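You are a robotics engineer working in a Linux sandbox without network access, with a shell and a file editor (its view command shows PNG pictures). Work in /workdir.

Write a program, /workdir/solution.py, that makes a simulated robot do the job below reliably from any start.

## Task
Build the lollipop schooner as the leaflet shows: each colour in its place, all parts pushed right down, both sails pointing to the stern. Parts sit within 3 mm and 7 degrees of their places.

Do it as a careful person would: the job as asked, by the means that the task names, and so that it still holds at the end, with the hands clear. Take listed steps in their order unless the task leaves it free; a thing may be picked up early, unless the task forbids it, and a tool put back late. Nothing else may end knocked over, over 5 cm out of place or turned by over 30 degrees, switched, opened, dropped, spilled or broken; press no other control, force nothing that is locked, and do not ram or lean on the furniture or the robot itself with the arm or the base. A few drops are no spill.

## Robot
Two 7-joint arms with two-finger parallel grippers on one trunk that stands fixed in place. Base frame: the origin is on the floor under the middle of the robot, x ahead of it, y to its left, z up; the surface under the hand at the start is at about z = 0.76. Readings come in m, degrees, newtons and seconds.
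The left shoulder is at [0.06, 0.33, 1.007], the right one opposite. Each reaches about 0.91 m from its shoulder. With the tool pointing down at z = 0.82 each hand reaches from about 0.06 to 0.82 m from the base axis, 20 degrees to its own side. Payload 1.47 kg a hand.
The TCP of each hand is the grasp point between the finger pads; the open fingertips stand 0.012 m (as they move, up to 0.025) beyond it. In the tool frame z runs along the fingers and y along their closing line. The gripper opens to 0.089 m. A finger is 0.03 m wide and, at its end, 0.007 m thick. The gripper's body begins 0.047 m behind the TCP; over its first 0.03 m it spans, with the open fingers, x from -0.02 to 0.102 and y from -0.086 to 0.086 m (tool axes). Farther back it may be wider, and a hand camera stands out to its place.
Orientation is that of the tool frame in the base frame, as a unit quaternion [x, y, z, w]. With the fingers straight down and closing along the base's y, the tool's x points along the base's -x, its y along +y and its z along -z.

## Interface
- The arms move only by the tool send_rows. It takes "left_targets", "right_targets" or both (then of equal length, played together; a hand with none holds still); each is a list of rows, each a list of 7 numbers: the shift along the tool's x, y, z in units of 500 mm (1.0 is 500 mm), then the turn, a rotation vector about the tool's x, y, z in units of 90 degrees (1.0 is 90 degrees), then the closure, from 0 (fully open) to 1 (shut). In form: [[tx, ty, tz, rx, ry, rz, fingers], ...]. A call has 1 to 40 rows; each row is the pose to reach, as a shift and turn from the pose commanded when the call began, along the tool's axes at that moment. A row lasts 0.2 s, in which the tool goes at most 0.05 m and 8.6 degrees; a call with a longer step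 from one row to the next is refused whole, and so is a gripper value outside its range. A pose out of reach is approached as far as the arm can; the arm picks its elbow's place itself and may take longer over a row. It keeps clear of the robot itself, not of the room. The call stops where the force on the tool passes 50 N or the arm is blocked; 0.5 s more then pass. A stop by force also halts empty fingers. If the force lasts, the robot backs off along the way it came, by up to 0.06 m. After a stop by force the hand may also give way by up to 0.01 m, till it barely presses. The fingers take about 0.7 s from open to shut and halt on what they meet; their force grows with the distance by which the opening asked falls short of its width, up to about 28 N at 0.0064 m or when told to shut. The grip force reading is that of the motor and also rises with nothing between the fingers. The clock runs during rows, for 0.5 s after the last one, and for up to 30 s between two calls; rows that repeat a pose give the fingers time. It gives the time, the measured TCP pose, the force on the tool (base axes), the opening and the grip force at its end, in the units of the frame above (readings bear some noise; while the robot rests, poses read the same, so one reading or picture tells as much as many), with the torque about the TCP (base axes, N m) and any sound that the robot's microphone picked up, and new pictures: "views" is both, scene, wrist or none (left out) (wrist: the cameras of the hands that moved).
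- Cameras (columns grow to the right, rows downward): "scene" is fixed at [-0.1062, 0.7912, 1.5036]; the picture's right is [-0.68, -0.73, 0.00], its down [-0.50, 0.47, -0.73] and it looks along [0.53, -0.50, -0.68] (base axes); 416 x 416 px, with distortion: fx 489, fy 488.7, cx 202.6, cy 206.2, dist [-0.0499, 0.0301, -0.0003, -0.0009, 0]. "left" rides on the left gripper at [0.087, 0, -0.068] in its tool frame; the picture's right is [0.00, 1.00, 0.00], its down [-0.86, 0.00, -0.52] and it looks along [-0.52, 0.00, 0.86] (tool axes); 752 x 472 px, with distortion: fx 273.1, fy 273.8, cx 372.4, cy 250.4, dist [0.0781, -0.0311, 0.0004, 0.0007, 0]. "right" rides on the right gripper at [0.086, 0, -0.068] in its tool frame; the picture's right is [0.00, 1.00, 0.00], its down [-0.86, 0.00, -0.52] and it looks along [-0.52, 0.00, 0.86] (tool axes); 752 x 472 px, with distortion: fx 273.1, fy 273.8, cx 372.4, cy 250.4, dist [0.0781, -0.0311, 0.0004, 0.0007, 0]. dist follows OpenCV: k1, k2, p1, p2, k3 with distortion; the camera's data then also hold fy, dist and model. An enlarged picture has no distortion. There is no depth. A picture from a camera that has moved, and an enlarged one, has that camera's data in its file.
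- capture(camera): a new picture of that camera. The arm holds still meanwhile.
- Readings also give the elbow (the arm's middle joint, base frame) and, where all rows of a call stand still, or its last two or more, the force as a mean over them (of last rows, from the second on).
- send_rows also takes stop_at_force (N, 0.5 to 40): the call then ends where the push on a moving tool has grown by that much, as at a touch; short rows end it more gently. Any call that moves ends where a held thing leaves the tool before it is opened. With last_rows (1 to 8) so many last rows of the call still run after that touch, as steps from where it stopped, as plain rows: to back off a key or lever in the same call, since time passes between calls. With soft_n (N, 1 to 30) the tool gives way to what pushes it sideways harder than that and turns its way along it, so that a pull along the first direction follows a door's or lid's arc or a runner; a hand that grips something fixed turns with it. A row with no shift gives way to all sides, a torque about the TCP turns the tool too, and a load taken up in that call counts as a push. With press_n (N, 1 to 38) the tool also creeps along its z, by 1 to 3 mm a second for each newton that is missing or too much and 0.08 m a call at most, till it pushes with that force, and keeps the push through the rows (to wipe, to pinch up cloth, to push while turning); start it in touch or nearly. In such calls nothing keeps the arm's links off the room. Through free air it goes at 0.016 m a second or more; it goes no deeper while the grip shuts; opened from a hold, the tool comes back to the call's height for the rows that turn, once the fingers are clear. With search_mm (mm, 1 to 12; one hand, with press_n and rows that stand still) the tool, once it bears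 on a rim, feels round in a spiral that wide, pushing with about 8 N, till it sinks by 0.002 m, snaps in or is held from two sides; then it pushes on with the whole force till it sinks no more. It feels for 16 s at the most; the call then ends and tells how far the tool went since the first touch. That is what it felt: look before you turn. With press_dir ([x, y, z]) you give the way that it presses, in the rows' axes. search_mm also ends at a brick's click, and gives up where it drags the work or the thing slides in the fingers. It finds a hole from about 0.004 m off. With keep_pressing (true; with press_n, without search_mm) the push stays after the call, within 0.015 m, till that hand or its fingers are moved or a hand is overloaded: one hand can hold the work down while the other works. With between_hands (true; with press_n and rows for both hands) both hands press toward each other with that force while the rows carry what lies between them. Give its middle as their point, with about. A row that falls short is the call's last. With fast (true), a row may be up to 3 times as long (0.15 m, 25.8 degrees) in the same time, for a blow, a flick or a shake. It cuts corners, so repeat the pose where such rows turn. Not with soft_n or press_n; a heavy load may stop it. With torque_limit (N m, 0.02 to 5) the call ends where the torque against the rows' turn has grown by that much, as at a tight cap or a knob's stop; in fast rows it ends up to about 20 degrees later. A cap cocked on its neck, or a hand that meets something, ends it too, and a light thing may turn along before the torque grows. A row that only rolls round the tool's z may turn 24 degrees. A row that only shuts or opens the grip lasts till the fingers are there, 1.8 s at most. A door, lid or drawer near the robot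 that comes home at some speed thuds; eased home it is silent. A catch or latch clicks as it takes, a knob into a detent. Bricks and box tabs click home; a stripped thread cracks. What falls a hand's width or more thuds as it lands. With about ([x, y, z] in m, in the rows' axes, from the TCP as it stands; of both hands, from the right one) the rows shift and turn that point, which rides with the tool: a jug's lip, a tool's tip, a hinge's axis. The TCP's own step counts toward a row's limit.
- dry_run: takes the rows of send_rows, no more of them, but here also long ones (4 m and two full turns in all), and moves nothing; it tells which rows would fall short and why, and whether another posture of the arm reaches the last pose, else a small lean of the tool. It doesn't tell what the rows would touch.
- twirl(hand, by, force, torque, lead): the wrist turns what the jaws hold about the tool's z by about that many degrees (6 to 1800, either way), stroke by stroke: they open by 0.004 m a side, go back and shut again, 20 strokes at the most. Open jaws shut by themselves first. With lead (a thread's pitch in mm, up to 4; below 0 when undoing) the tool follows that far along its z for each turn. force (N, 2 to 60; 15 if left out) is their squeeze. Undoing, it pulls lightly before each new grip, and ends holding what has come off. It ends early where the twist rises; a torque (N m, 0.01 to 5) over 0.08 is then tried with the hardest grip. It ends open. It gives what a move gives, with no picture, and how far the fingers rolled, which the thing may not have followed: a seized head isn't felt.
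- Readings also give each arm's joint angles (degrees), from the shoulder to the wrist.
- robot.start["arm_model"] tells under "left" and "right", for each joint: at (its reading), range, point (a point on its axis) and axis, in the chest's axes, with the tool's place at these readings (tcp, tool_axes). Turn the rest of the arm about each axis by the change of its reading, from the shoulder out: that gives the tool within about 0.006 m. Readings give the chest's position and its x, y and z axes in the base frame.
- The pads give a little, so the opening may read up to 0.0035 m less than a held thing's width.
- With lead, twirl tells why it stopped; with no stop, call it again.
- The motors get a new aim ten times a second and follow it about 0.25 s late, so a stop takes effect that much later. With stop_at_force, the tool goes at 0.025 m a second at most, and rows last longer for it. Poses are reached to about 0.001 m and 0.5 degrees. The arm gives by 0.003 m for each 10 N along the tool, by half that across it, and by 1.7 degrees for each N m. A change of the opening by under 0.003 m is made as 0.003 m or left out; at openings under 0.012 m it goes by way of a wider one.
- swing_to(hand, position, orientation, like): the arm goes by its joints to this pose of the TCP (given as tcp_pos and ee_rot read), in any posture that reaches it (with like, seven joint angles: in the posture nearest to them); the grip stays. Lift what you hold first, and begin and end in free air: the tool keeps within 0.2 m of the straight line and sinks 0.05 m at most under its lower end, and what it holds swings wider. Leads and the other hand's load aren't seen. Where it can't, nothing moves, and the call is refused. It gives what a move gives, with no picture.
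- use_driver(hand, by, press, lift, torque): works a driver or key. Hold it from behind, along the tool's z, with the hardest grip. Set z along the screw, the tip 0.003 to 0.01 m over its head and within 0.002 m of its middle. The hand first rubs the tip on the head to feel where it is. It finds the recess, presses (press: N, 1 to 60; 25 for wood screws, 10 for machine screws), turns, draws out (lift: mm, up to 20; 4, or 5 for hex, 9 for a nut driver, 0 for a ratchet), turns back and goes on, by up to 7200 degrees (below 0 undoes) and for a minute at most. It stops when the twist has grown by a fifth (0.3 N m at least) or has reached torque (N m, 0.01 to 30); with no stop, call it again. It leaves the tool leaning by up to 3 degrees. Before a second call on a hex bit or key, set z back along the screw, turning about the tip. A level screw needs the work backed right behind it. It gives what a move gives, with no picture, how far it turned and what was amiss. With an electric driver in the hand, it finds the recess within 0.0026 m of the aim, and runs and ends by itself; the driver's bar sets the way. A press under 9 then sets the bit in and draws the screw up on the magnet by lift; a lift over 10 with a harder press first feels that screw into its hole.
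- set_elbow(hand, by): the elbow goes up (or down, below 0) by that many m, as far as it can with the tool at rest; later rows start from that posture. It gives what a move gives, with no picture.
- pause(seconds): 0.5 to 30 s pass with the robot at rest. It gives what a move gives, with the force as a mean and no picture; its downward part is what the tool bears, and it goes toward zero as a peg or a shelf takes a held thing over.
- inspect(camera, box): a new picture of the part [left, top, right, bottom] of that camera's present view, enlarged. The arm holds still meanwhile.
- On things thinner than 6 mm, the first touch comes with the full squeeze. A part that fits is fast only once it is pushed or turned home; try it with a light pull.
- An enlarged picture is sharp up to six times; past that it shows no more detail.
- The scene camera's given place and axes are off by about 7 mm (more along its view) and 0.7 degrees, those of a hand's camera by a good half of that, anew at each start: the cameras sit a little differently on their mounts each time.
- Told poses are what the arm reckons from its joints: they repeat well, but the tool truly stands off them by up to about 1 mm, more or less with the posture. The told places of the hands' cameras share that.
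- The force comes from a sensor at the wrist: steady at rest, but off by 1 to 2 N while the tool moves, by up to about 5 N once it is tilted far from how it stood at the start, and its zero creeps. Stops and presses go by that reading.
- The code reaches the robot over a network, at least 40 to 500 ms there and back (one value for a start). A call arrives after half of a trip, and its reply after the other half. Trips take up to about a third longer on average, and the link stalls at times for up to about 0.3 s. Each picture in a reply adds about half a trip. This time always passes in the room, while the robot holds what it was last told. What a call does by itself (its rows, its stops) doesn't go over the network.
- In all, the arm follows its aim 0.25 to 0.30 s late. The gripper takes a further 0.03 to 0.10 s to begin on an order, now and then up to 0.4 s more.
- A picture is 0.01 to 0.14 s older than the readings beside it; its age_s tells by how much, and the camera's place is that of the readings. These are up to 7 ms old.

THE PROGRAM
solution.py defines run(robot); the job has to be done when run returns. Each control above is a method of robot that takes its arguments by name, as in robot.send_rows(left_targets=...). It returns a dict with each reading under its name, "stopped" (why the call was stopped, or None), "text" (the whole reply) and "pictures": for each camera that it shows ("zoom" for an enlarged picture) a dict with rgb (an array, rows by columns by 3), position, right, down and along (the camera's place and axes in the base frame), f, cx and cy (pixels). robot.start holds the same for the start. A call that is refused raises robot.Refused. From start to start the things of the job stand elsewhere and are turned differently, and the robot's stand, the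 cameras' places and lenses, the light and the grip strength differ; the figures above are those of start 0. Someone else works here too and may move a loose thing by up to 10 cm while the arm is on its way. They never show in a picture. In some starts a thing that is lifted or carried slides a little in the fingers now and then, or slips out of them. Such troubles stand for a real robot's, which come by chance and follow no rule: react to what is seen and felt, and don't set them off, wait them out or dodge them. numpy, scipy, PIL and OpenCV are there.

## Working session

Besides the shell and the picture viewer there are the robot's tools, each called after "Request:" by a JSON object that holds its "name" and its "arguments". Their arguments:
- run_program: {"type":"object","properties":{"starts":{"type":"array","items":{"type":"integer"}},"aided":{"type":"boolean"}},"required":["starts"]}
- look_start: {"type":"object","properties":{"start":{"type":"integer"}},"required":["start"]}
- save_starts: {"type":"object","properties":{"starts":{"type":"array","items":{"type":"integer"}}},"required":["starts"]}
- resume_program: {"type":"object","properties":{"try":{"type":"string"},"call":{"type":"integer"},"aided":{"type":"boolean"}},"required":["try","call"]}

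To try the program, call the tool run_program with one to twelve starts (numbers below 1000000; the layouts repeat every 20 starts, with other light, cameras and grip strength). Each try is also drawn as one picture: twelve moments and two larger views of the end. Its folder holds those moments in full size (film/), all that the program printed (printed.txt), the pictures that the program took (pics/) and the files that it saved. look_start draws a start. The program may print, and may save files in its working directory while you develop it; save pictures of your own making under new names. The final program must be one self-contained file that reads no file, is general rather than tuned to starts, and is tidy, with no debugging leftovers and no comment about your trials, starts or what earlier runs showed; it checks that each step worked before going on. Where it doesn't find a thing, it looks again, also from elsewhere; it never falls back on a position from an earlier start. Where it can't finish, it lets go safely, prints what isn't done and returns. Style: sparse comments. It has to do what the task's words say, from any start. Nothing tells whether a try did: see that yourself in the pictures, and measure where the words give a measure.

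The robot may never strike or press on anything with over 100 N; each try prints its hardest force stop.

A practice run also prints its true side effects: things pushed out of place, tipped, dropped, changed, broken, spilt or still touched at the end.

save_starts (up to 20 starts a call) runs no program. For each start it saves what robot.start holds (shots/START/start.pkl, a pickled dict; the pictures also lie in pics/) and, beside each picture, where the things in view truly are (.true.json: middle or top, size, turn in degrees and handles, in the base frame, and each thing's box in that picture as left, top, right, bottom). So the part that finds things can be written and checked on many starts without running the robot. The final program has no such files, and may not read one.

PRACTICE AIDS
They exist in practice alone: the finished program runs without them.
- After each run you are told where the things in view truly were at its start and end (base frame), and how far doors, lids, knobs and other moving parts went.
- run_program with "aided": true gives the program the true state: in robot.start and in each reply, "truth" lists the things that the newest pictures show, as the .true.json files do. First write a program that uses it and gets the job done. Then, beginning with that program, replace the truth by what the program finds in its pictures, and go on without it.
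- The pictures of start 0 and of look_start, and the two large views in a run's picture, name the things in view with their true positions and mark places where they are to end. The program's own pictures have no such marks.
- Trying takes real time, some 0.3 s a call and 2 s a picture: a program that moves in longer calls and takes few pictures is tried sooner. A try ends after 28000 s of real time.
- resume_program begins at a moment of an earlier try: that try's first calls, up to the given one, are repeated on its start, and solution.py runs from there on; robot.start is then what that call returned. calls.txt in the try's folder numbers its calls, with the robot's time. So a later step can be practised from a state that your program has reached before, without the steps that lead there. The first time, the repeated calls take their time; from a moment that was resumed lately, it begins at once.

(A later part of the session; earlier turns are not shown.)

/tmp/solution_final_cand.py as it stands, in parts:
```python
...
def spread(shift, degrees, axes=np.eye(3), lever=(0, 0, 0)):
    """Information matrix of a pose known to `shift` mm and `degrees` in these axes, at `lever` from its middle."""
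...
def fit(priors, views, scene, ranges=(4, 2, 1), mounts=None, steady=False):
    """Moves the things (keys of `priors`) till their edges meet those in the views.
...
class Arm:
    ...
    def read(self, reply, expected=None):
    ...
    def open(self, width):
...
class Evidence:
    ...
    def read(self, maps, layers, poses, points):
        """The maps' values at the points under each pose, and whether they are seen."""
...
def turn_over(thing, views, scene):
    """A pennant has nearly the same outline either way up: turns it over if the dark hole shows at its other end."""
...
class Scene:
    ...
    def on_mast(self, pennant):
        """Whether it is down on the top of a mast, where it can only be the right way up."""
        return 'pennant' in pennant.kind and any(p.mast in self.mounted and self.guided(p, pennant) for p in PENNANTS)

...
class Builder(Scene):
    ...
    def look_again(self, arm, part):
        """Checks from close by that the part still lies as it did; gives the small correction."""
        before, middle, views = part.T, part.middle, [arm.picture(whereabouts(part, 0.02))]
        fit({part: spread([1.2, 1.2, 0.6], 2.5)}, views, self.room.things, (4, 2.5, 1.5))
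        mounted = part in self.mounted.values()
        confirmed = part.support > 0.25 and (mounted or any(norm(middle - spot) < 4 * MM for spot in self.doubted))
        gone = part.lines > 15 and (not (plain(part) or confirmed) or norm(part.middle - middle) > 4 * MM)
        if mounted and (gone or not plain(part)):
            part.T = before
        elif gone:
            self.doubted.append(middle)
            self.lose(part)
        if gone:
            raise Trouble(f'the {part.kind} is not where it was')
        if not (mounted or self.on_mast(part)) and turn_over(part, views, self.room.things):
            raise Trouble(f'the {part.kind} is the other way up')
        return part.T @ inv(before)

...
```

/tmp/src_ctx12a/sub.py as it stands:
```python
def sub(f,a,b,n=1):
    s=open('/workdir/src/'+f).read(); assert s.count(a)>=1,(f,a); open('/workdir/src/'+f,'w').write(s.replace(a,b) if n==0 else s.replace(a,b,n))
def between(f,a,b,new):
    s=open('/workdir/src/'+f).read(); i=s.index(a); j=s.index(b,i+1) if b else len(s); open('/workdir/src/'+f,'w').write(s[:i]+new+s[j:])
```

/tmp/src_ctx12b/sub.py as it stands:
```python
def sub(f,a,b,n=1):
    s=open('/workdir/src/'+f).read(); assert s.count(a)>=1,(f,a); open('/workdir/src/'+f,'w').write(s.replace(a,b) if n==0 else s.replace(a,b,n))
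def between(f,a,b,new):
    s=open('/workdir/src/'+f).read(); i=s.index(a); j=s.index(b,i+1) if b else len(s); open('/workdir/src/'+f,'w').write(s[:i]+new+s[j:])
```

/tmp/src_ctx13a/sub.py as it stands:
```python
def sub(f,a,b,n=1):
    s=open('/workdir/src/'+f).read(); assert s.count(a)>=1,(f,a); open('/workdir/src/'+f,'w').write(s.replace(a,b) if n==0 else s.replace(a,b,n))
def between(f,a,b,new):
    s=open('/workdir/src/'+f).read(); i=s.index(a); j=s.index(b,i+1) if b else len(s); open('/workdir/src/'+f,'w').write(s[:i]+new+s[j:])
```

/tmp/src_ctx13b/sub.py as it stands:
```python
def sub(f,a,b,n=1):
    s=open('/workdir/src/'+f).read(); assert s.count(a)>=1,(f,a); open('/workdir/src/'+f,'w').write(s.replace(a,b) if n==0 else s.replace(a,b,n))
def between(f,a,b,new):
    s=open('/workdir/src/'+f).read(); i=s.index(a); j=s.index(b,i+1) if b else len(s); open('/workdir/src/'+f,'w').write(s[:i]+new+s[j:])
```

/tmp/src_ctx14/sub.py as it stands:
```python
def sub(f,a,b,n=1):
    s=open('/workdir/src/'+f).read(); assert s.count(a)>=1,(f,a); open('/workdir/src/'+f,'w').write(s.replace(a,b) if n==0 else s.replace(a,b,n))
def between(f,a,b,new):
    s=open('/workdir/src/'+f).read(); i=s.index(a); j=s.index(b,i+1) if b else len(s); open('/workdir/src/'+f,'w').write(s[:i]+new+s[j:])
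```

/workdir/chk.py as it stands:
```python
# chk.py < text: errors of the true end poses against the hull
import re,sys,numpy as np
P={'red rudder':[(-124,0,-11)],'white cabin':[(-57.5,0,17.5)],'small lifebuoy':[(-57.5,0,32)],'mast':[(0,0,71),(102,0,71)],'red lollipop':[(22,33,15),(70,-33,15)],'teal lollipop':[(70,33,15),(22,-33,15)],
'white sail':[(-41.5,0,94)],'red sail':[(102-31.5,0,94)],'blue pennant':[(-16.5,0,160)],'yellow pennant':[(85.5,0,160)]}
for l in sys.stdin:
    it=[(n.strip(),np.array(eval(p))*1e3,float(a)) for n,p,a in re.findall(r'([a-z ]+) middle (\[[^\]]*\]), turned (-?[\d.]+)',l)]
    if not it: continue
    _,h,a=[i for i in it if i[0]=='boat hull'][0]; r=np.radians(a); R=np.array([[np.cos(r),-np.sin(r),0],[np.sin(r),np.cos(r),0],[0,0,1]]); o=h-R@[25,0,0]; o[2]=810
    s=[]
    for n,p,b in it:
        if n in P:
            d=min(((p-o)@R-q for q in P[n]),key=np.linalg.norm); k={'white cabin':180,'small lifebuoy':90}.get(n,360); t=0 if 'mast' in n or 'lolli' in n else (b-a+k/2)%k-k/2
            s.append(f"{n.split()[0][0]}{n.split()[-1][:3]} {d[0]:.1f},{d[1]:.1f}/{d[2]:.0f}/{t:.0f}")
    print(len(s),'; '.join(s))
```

View /workdir/v/a.jpg

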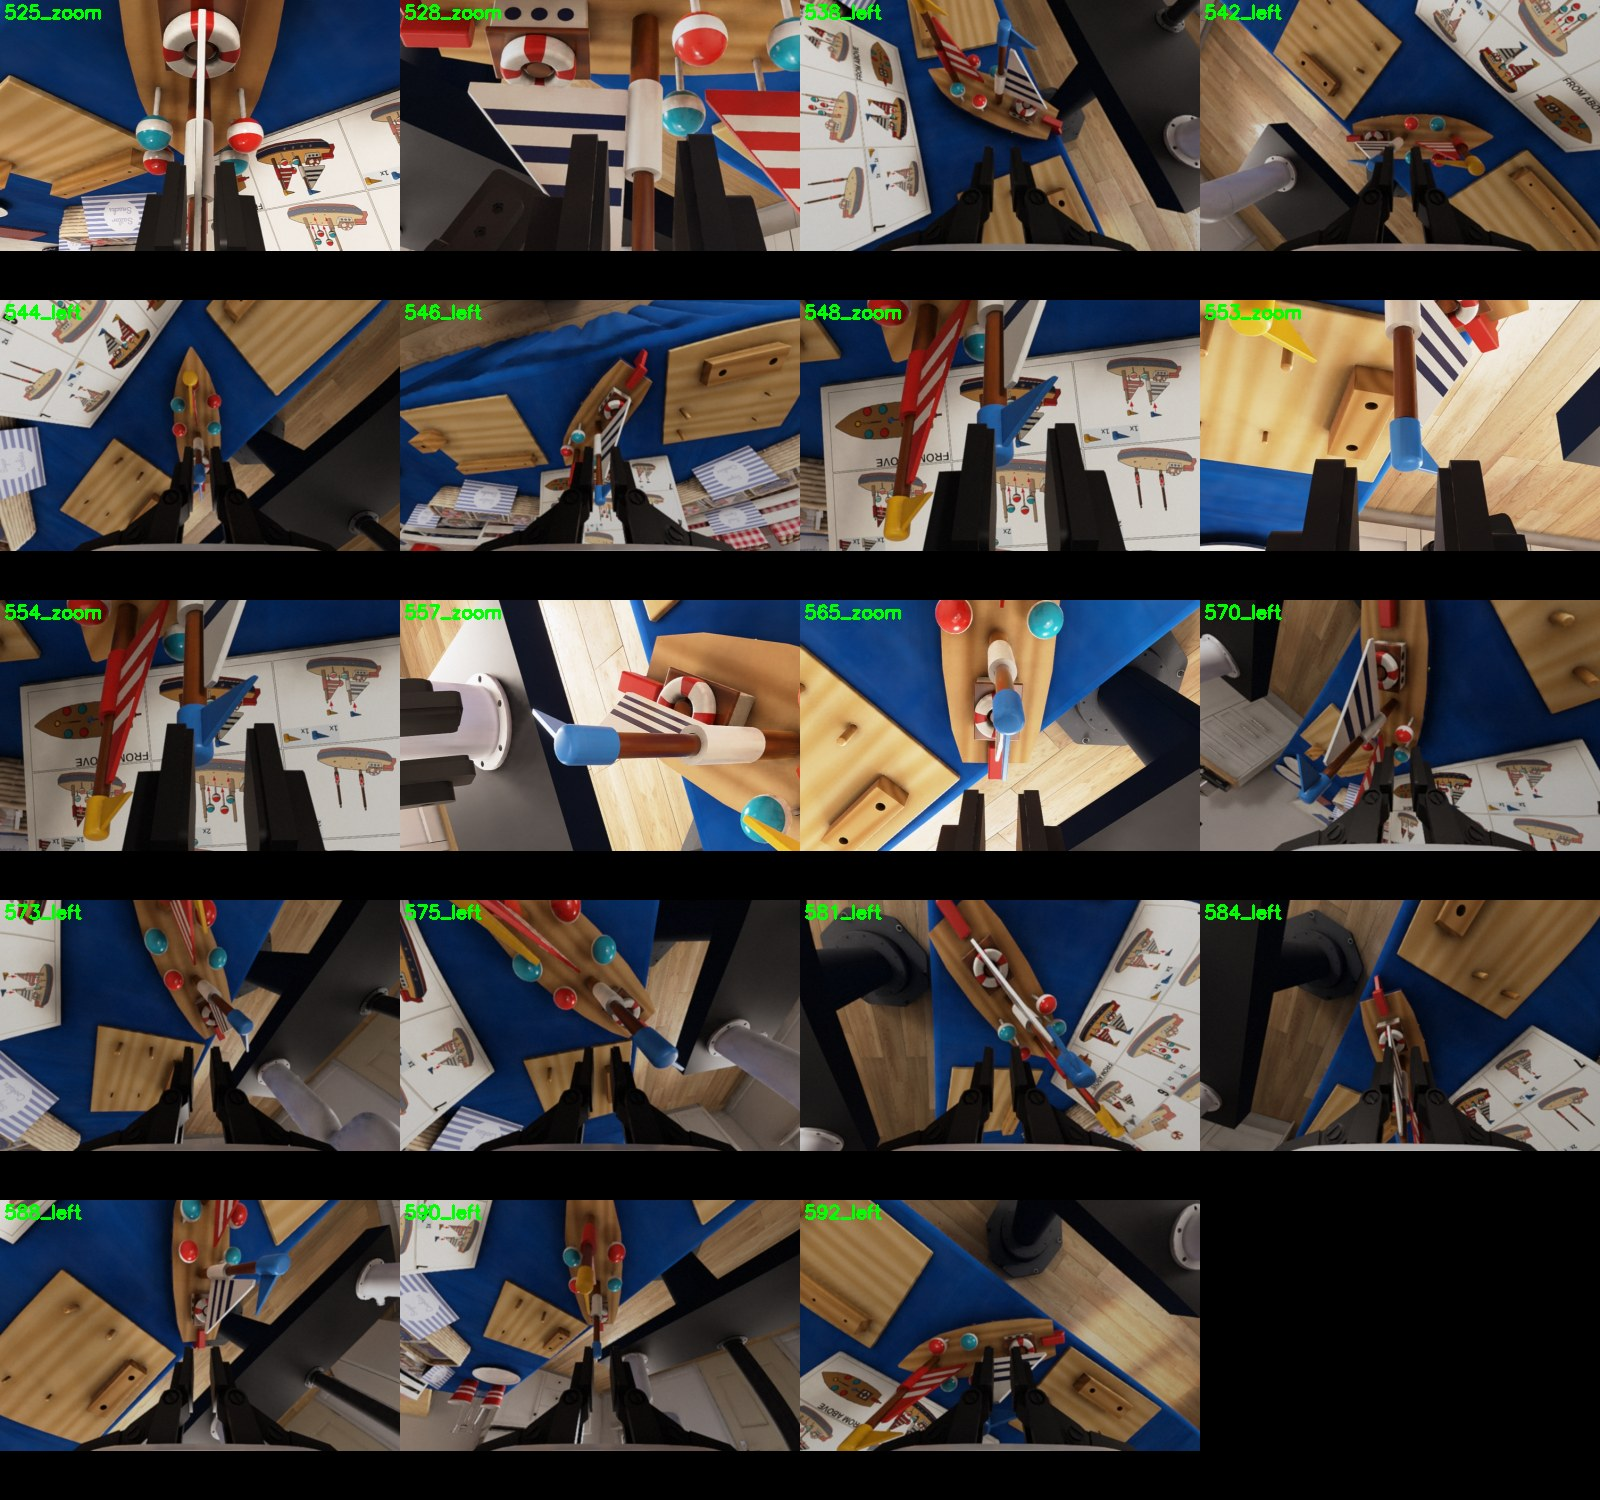

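```bash
cd /workdir; for d in runs/065_start25*; do echo $d $(stat -c %y $(ls -tr $d/pics/* | head -1) | cut -c12-19) $(stat -c %y $(ls -tr $d/pics/* | tail -1) | cut -c12-19) $(stat -c %y $d/film.png | cut -c12-19); done
python3 - <<'EOF'
exec(open('/workdir/src/sub.py').read())
import glob,os
f=os.path.basename(glob.glob('/workdir/src/j_job*')[0]); print(f)
p='/workdir/src/'+f; s=open(p).read()
a="""        fit({part: spread([1.2, 1.2, 0.6], 2.5)}, views, self.room.things, (4, 2.5, 1.5))
        mounted = part in self.mounted.values()
"""
b="""        mounted = part in self.mounted.values() or self.on_mast(part)
        fit({part: spread([1.2, 1.2, 0.6], 2.5)}, views, self.room.things, (4, 2.5, 1.5))
"""
assert s.count(a)==1; s=s.replace(a,b)
a="        if not (mounted or self.on_mast(part)) and turn_over("; b="        if not mounted and turn_over("
assert s.count(a)==1; s=s.replace(a,b)
open(p,'w').write(s)
EOF
./build.sh; diff /tmp/solution_final_cand.py solution.py; python3 -c "import solution"
```

```text
runs/065_start250 00:00:00 00:00:00 00:00:00
runs/065_start251 00:00:00 00:00:00 00:00:00
runs/065_start252 00:00:00 00:00:00 00:00:00
runs/065_start253 00:00:00 00:00:00 00:00:00
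runs/065_start254 00:00:00 00:00:00 00:00:00
runs/065_start255 00:00:00 00:00:00 00:00:00
runs/065_start256 00:00:00 00:00:00 00:00:00
runs/065_start257 00:00:00 00:00:00 00:00:00
runs/065_start258 00:00:00 00:00:00 00:00:00
runs/065_start259 00:00:00 00:00:00 00:00:00
j_job.py
2159a2160
>         mounted = part in self.mounted.values() or self.on_mast(part)
2161d2161
<         mounted = part in self.mounted.values()
2171c2171
<         if not (mounted or self.on_mast(part)) and turn_over(part, views, self.room.things):
---
>         if not mounted and turn_over(part, views, self.room.things):
```

Request:
{"name": "run_program", "arguments": {"starts": [277,262], "aided": false}}

```text
start 277: the program ran to its end; ended at 874 s after 493 calls; force stops 0; side effects: none; picture: runs/066_start277/film.png
truly, at the start (base frame, m): boat hull middle [0.49, 0.1, 0.789], turned -44.0 degrees; mast middle [0.421, 0.422, 0.867], turned -88.0 degrees; red sail middle [0.568, 0.339, 0.817], turned -88.0 degrees; yellow pennant middle [0.552, 0.431, 0.779], turned -11.0 degrees; mast middle [0.423, 0.347, 0.867], turned -88.0 degrees; white sail middle [0.503, 0.347, 0.817], turned -88.0 degrees; blue pennant middle [0.411, 0.507, 0.779], turned 114.0 degrees; red lollipop middle [0.557, -0.108, 0.782], turned 145.0 degrees; teal lollipop middle [0.532, -0.154, 0.782], turned 14.0 degrees; teal lollipop middle [0.492, -0.459, 0.769], turned -30.0 degrees; red lollipop middle [0.575, -0.243, 0.811], turned -93.0 degrees; white cabin middle [0.477, -0.131, 0.786], turned -99.0 degrees; small lifebuoy middle [0.51, -0.287, 0.775], turned -130.0 degrees; red rudder middle [0.445, -0.235, 0.775], turned -89.0 degrees; rigging board middle [0.491, 0.405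, 0.782], turned -88.0 degrees; lollipop board middle [0.502, -0.21, 0.785], turned -93.0 degrees
truly, at the end (base frame, m): boat hull middle [0.49, 0.1, 0.789], turned -44.0 degrees; mast middle [0.545, 0.047, 0.881], turned -138.0 degrees; red sail middle [0.523, 0.07, 0.904], turned -45.0 degrees; yellow pennant middle [0.533, 0.059, 0.97], turned -43.0 degrees; mast middle [0.471, 0.118, 0.881], turned -51.0 degrees; white sail middle [0.441, 0.147, 0.904], turned -44.0 degrees; blue pennant middle [0.459, 0.13, 0.97], turned -44.0 degrees; red lollipop middle [0.5, 0.046, 0.825], turned 82.0 degrees; teal lollipop middle [0.465, 0.079, 0.825], turned 71.0 degrees; teal lollipop middle [0.545, 0.094, 0.825], turned -9.0 degrees; red lollipop middle [0.512, 0.126, 0.825], turned -170.0 degrees; white cabin middle [0.43, 0.158, 0.827], turned -43.0 degrees; small lifebuoy middle [0.431, 0.157, 0.842], turned -44.0 degrees; red rudder middle [0.382, 0.204, 0.799], turned -43.0 degrees; side plate middle [0.48, -0.64, 0.77], turned -90.0 degrees; rigging board middle [0.491, 0.404, 0.782], turned -88.0 degrees
Trouble: the main pennant does not sit right.
The schooner is built.

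start 262: the program ran to its end; ended at 1098 s after 515 calls; force stops 0; side effects: none; picture: runs/066_start262/film.png
truly, at the start (base frame, m): boat hull middle [0.497, 0.251, 0.789], turned -102.0 degrees; mast middle [0.418, 0.584, 0.867], turned -89.0 degrees; red sail middle [0.565, 0.5, 0.817], turned -89.0 degrees; yellow pennant middle [0.442, 0.453, 0.779], turned 44.0 degrees; mast middle [0.42, 0.509, 0.867], turned -89.0 degrees; white sail middle [0.5, 0.508, 0.817], turned -89.0 degrees; blue pennant middle [0.449, 0.585, 0.779], turned 101.0 degrees; red lollipop middle [0.618, 0.041, 0.782], turned -174.0 degrees; teal lollipop middle [0.548, -0.026, 0.782], turned 7.0 degrees; teal lollipop middle [0.558, -0.181, 0.782], turned -143.0 degrees; red lollipop middle [0.621, -0.117, 0.79], turned 167.0 degrees; white cabin middle [0.379, 0.036, 0.783], turned 94.0 degrees; small lifebuoy middle [0.421, -0.083, 0.775], turned 166.0 degrees; red rudder middle [0.509, 0.058, 0.774], turned 4.0 degrees; rigging board middle [0.489, 0.565, 0.782], turned -89.0 degrees; lollipop board middle [0.512, -0.065, 0.785], turned -90.0 degrees
truly, at the end (base frame, m): boat hull middle [0.497, 0.25, 0.789], turned -102.0 degrees; mast middle [0.502, 0.276, 0.881], turned -124.0 degrees; red sail middle [0.487, 0.207, 0.905], turned -101.0 degrees; yellow pennant middle [0.485, 0.192, 0.97], turned -102.0 degrees; mast middle [0.481, 0.175, 0.881], turned -115.0 degrees; white sail middle [0.512, 0.317, 0.904], turned -103.0 degrees; blue pennant middle [0.506, 0.293, 0.969], turned -103.0 degrees; red lollipop middle [0.456, 0.214, 0.825], turned 110.0 degrees; teal lollipop middle [0.465, 0.26, 0.825], turned 177.0 degrees; teal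 lollipop middle [0.518, 0.199, 0.825], turned -150.0 degrees; red lollipop middle [0.53, 0.247, 0.825], turned 141.0 degrees; white cabin middle [0.514, 0.331, 0.827], turned 78.0 degrees; small lifebuoy middle [0.514, 0.331, 0.842], turned -102.0 degrees; red rudder middle [0.528, 0.397, 0.799], turned -102.0 degrees; rigging board middle [0.487, 0.565, 0.782], turned -89.0 degrees; side plate middle [0.48, -0.49, 0.77], turned -90.0 degrees
Trouble: no hold on the blue pennant.
The schooner is built.
```

```bash
cd /workdir; python3 chk.py <<'EOF'
boat hull middle [0.49, 0.1, 0.789], turned -44.0 degrees; mast middle [0.545, 0.047, 0.881], turned -138.0 degrees; red sail middle [0.523, 0.07, 0.904], turned -45.0 degrees; yellow pennant middle [0.533, 0.059, 0.97], turned -43.0 degrees; mast middle [0.471, 0.118, 0.881], turned -51.0 degrees; white sail middle [0.441, 0.147, 0.904], turned -44.0 degrees; blue pennant middle [0.459, 0.13, 0.97], turned -44.0 degrees; red lollipop middle [0.5, 0.046, 0.825], turned 82.0 degrees; teal lollipop middle [0.465, 0.079, 0.825], turned 71.0 degrees; teal lollipop middle [0.545, 0.094, 0.825], turned -9.0 degrees; red lollipop middle [0.512, 0.126, 0.825], turned -170.0 degrees; white cabin middle [0.43, 0.158, 0.827], turned -43.0 degrees; small lifebuoy middle [0.431, 0.157, 0.842], turned -44.0 degrees; red rudder middle [0.382, 0.204, 0.799], turned -43.0 degrees
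boat hull middle [0.497, 0.25, 0.789], turned -102.0 degrees; mast middle [0.502, 0.276, 0.881], turned -124.0 degrees; red sail middle [0.487, 0.207, 0.905], turned -101.0 degrees; yellow pennant middle [0.485, 0.192, 0.97], turned -102.0 degrees; mast middle [0.481, 0.175, 0.881], turned -115.0 degrees; white sail middle [0.512, 0.317, 0.904], turned -103.0 degrees; blue pennant middle [0.506, 0.293, 0.969], turned -103.0 degrees; red lollipop middle [0.456, 0.214, 0.825], turned 110.0 degrees; teal lollipop middle [0.465, 0.26, 0.825], turned 177.0 degrees; teal lollipop middle [0.518, 0.199, 0.825], turned -150.0 degrees; red lollipop middle [0.53, 0.247, 0.825], turned 141.0 degrees; white cabin middle [0.514, 0.331, 0.827], turned 78.0 degrees; small lifebuoy middle [0.514, 0.331, 0.842], turned -102.0 degrees; red rudder middle [0.528, 0.397, 0.799], turned -102.0 degrees
EOF
grep -nE "open\(|hook|truth|pickle|imwrite" solution.py | grep -vE "\.open\(|def open" | head; head -20 solution.py
```

```text
13 mmas -0.6,0.1/0/0; rsai -0.9,1.3/0/-1; ypen -1.1,0.4/0/1; mmas -1.2,-0.3/0/0; wsai -1.4,-0.2/0/0; bpen -1.6,0.0/0/0; rlol -0.3,1.1/0/0; tlol -0.4,0.5/0/0; tlol -1.3,0.9/0/0; rlol 0.8,1.0/0/0; wcab -1.0,0.0/-0/1; slif 0.5,0.0/0/0; rrud -0.9,-0.2/0/1
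13 mmas -1.5,-0.5/0/0; rsai -1.4,-0.8/1/1; ypen -1.3,0.3/0/0; mmas -0.3,-0.1/0/0; wsai -2.2,0.7/0/-1; bpen -2.4,-0.1/-1/-1; rlol -1.3,0.4/0/0; tlol -0.1,-0.4/0/0; tlol 0.5,-1.9/0/0; rlol -0.9,-0.1/0/0; wcab -0.3,-0.2/-0/0; slif -0.3,-0.2/0/0; rrud -1.2,-0.2/0/0
import collections
import functools
import itertools

import cv2
import numpy as np
from scipy.linalg import block_diag
from scipy.sparse.csgraph import dijkstra
from scipy.spatial import ConvexHull
from scipy.spatial.transform import Rotation

MM = 0.001
X, Y, Z = np.eye(3)
inv, norm = np.linalg.inv, np.linalg.norm
RNG = np.random.default_rng(0)


class Trouble(Exception):
    pass
```

View /workdir/runs/066_start277/film.png

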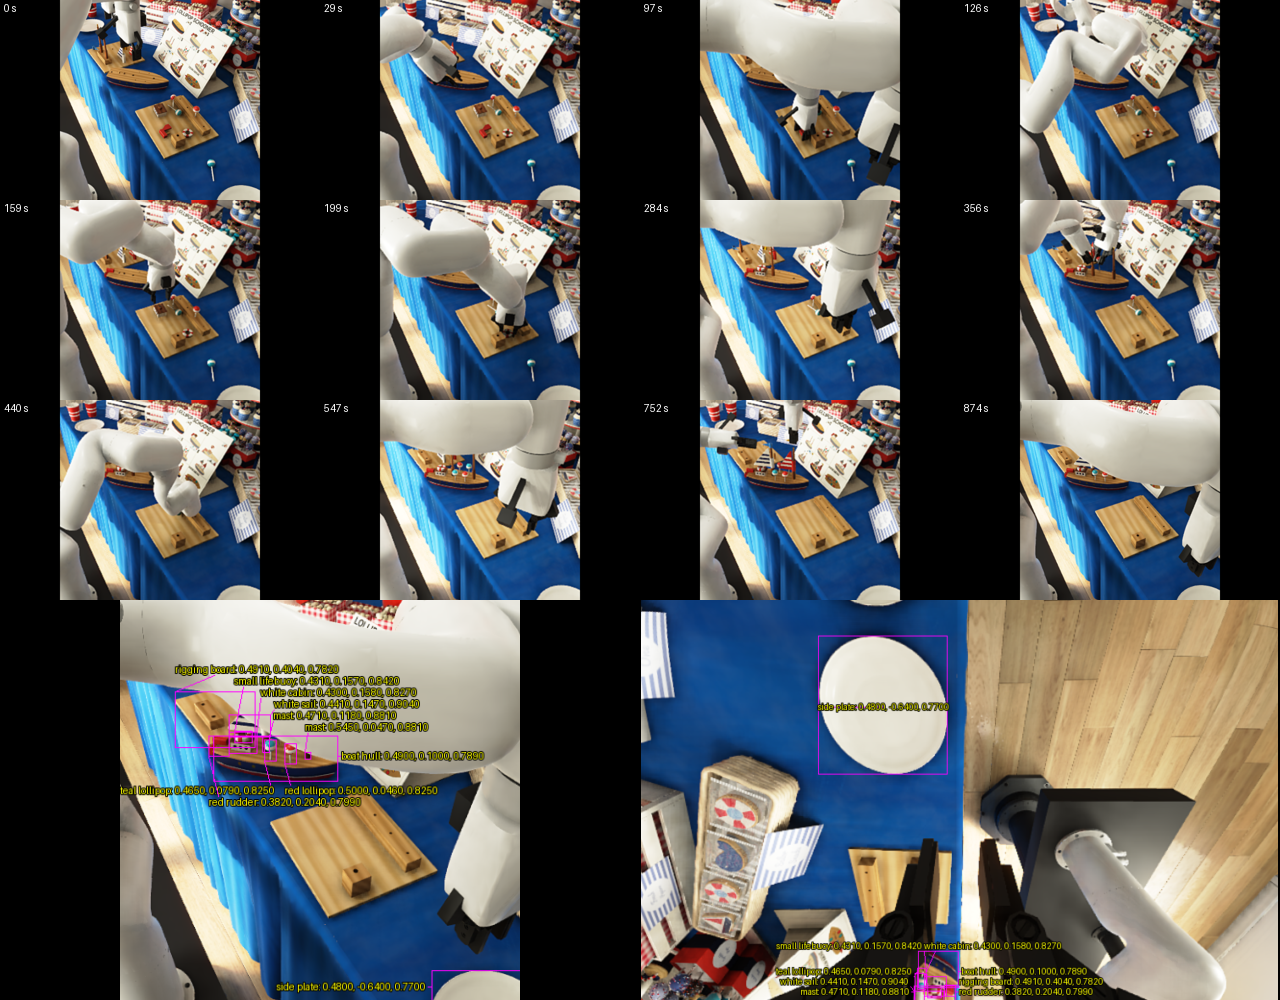

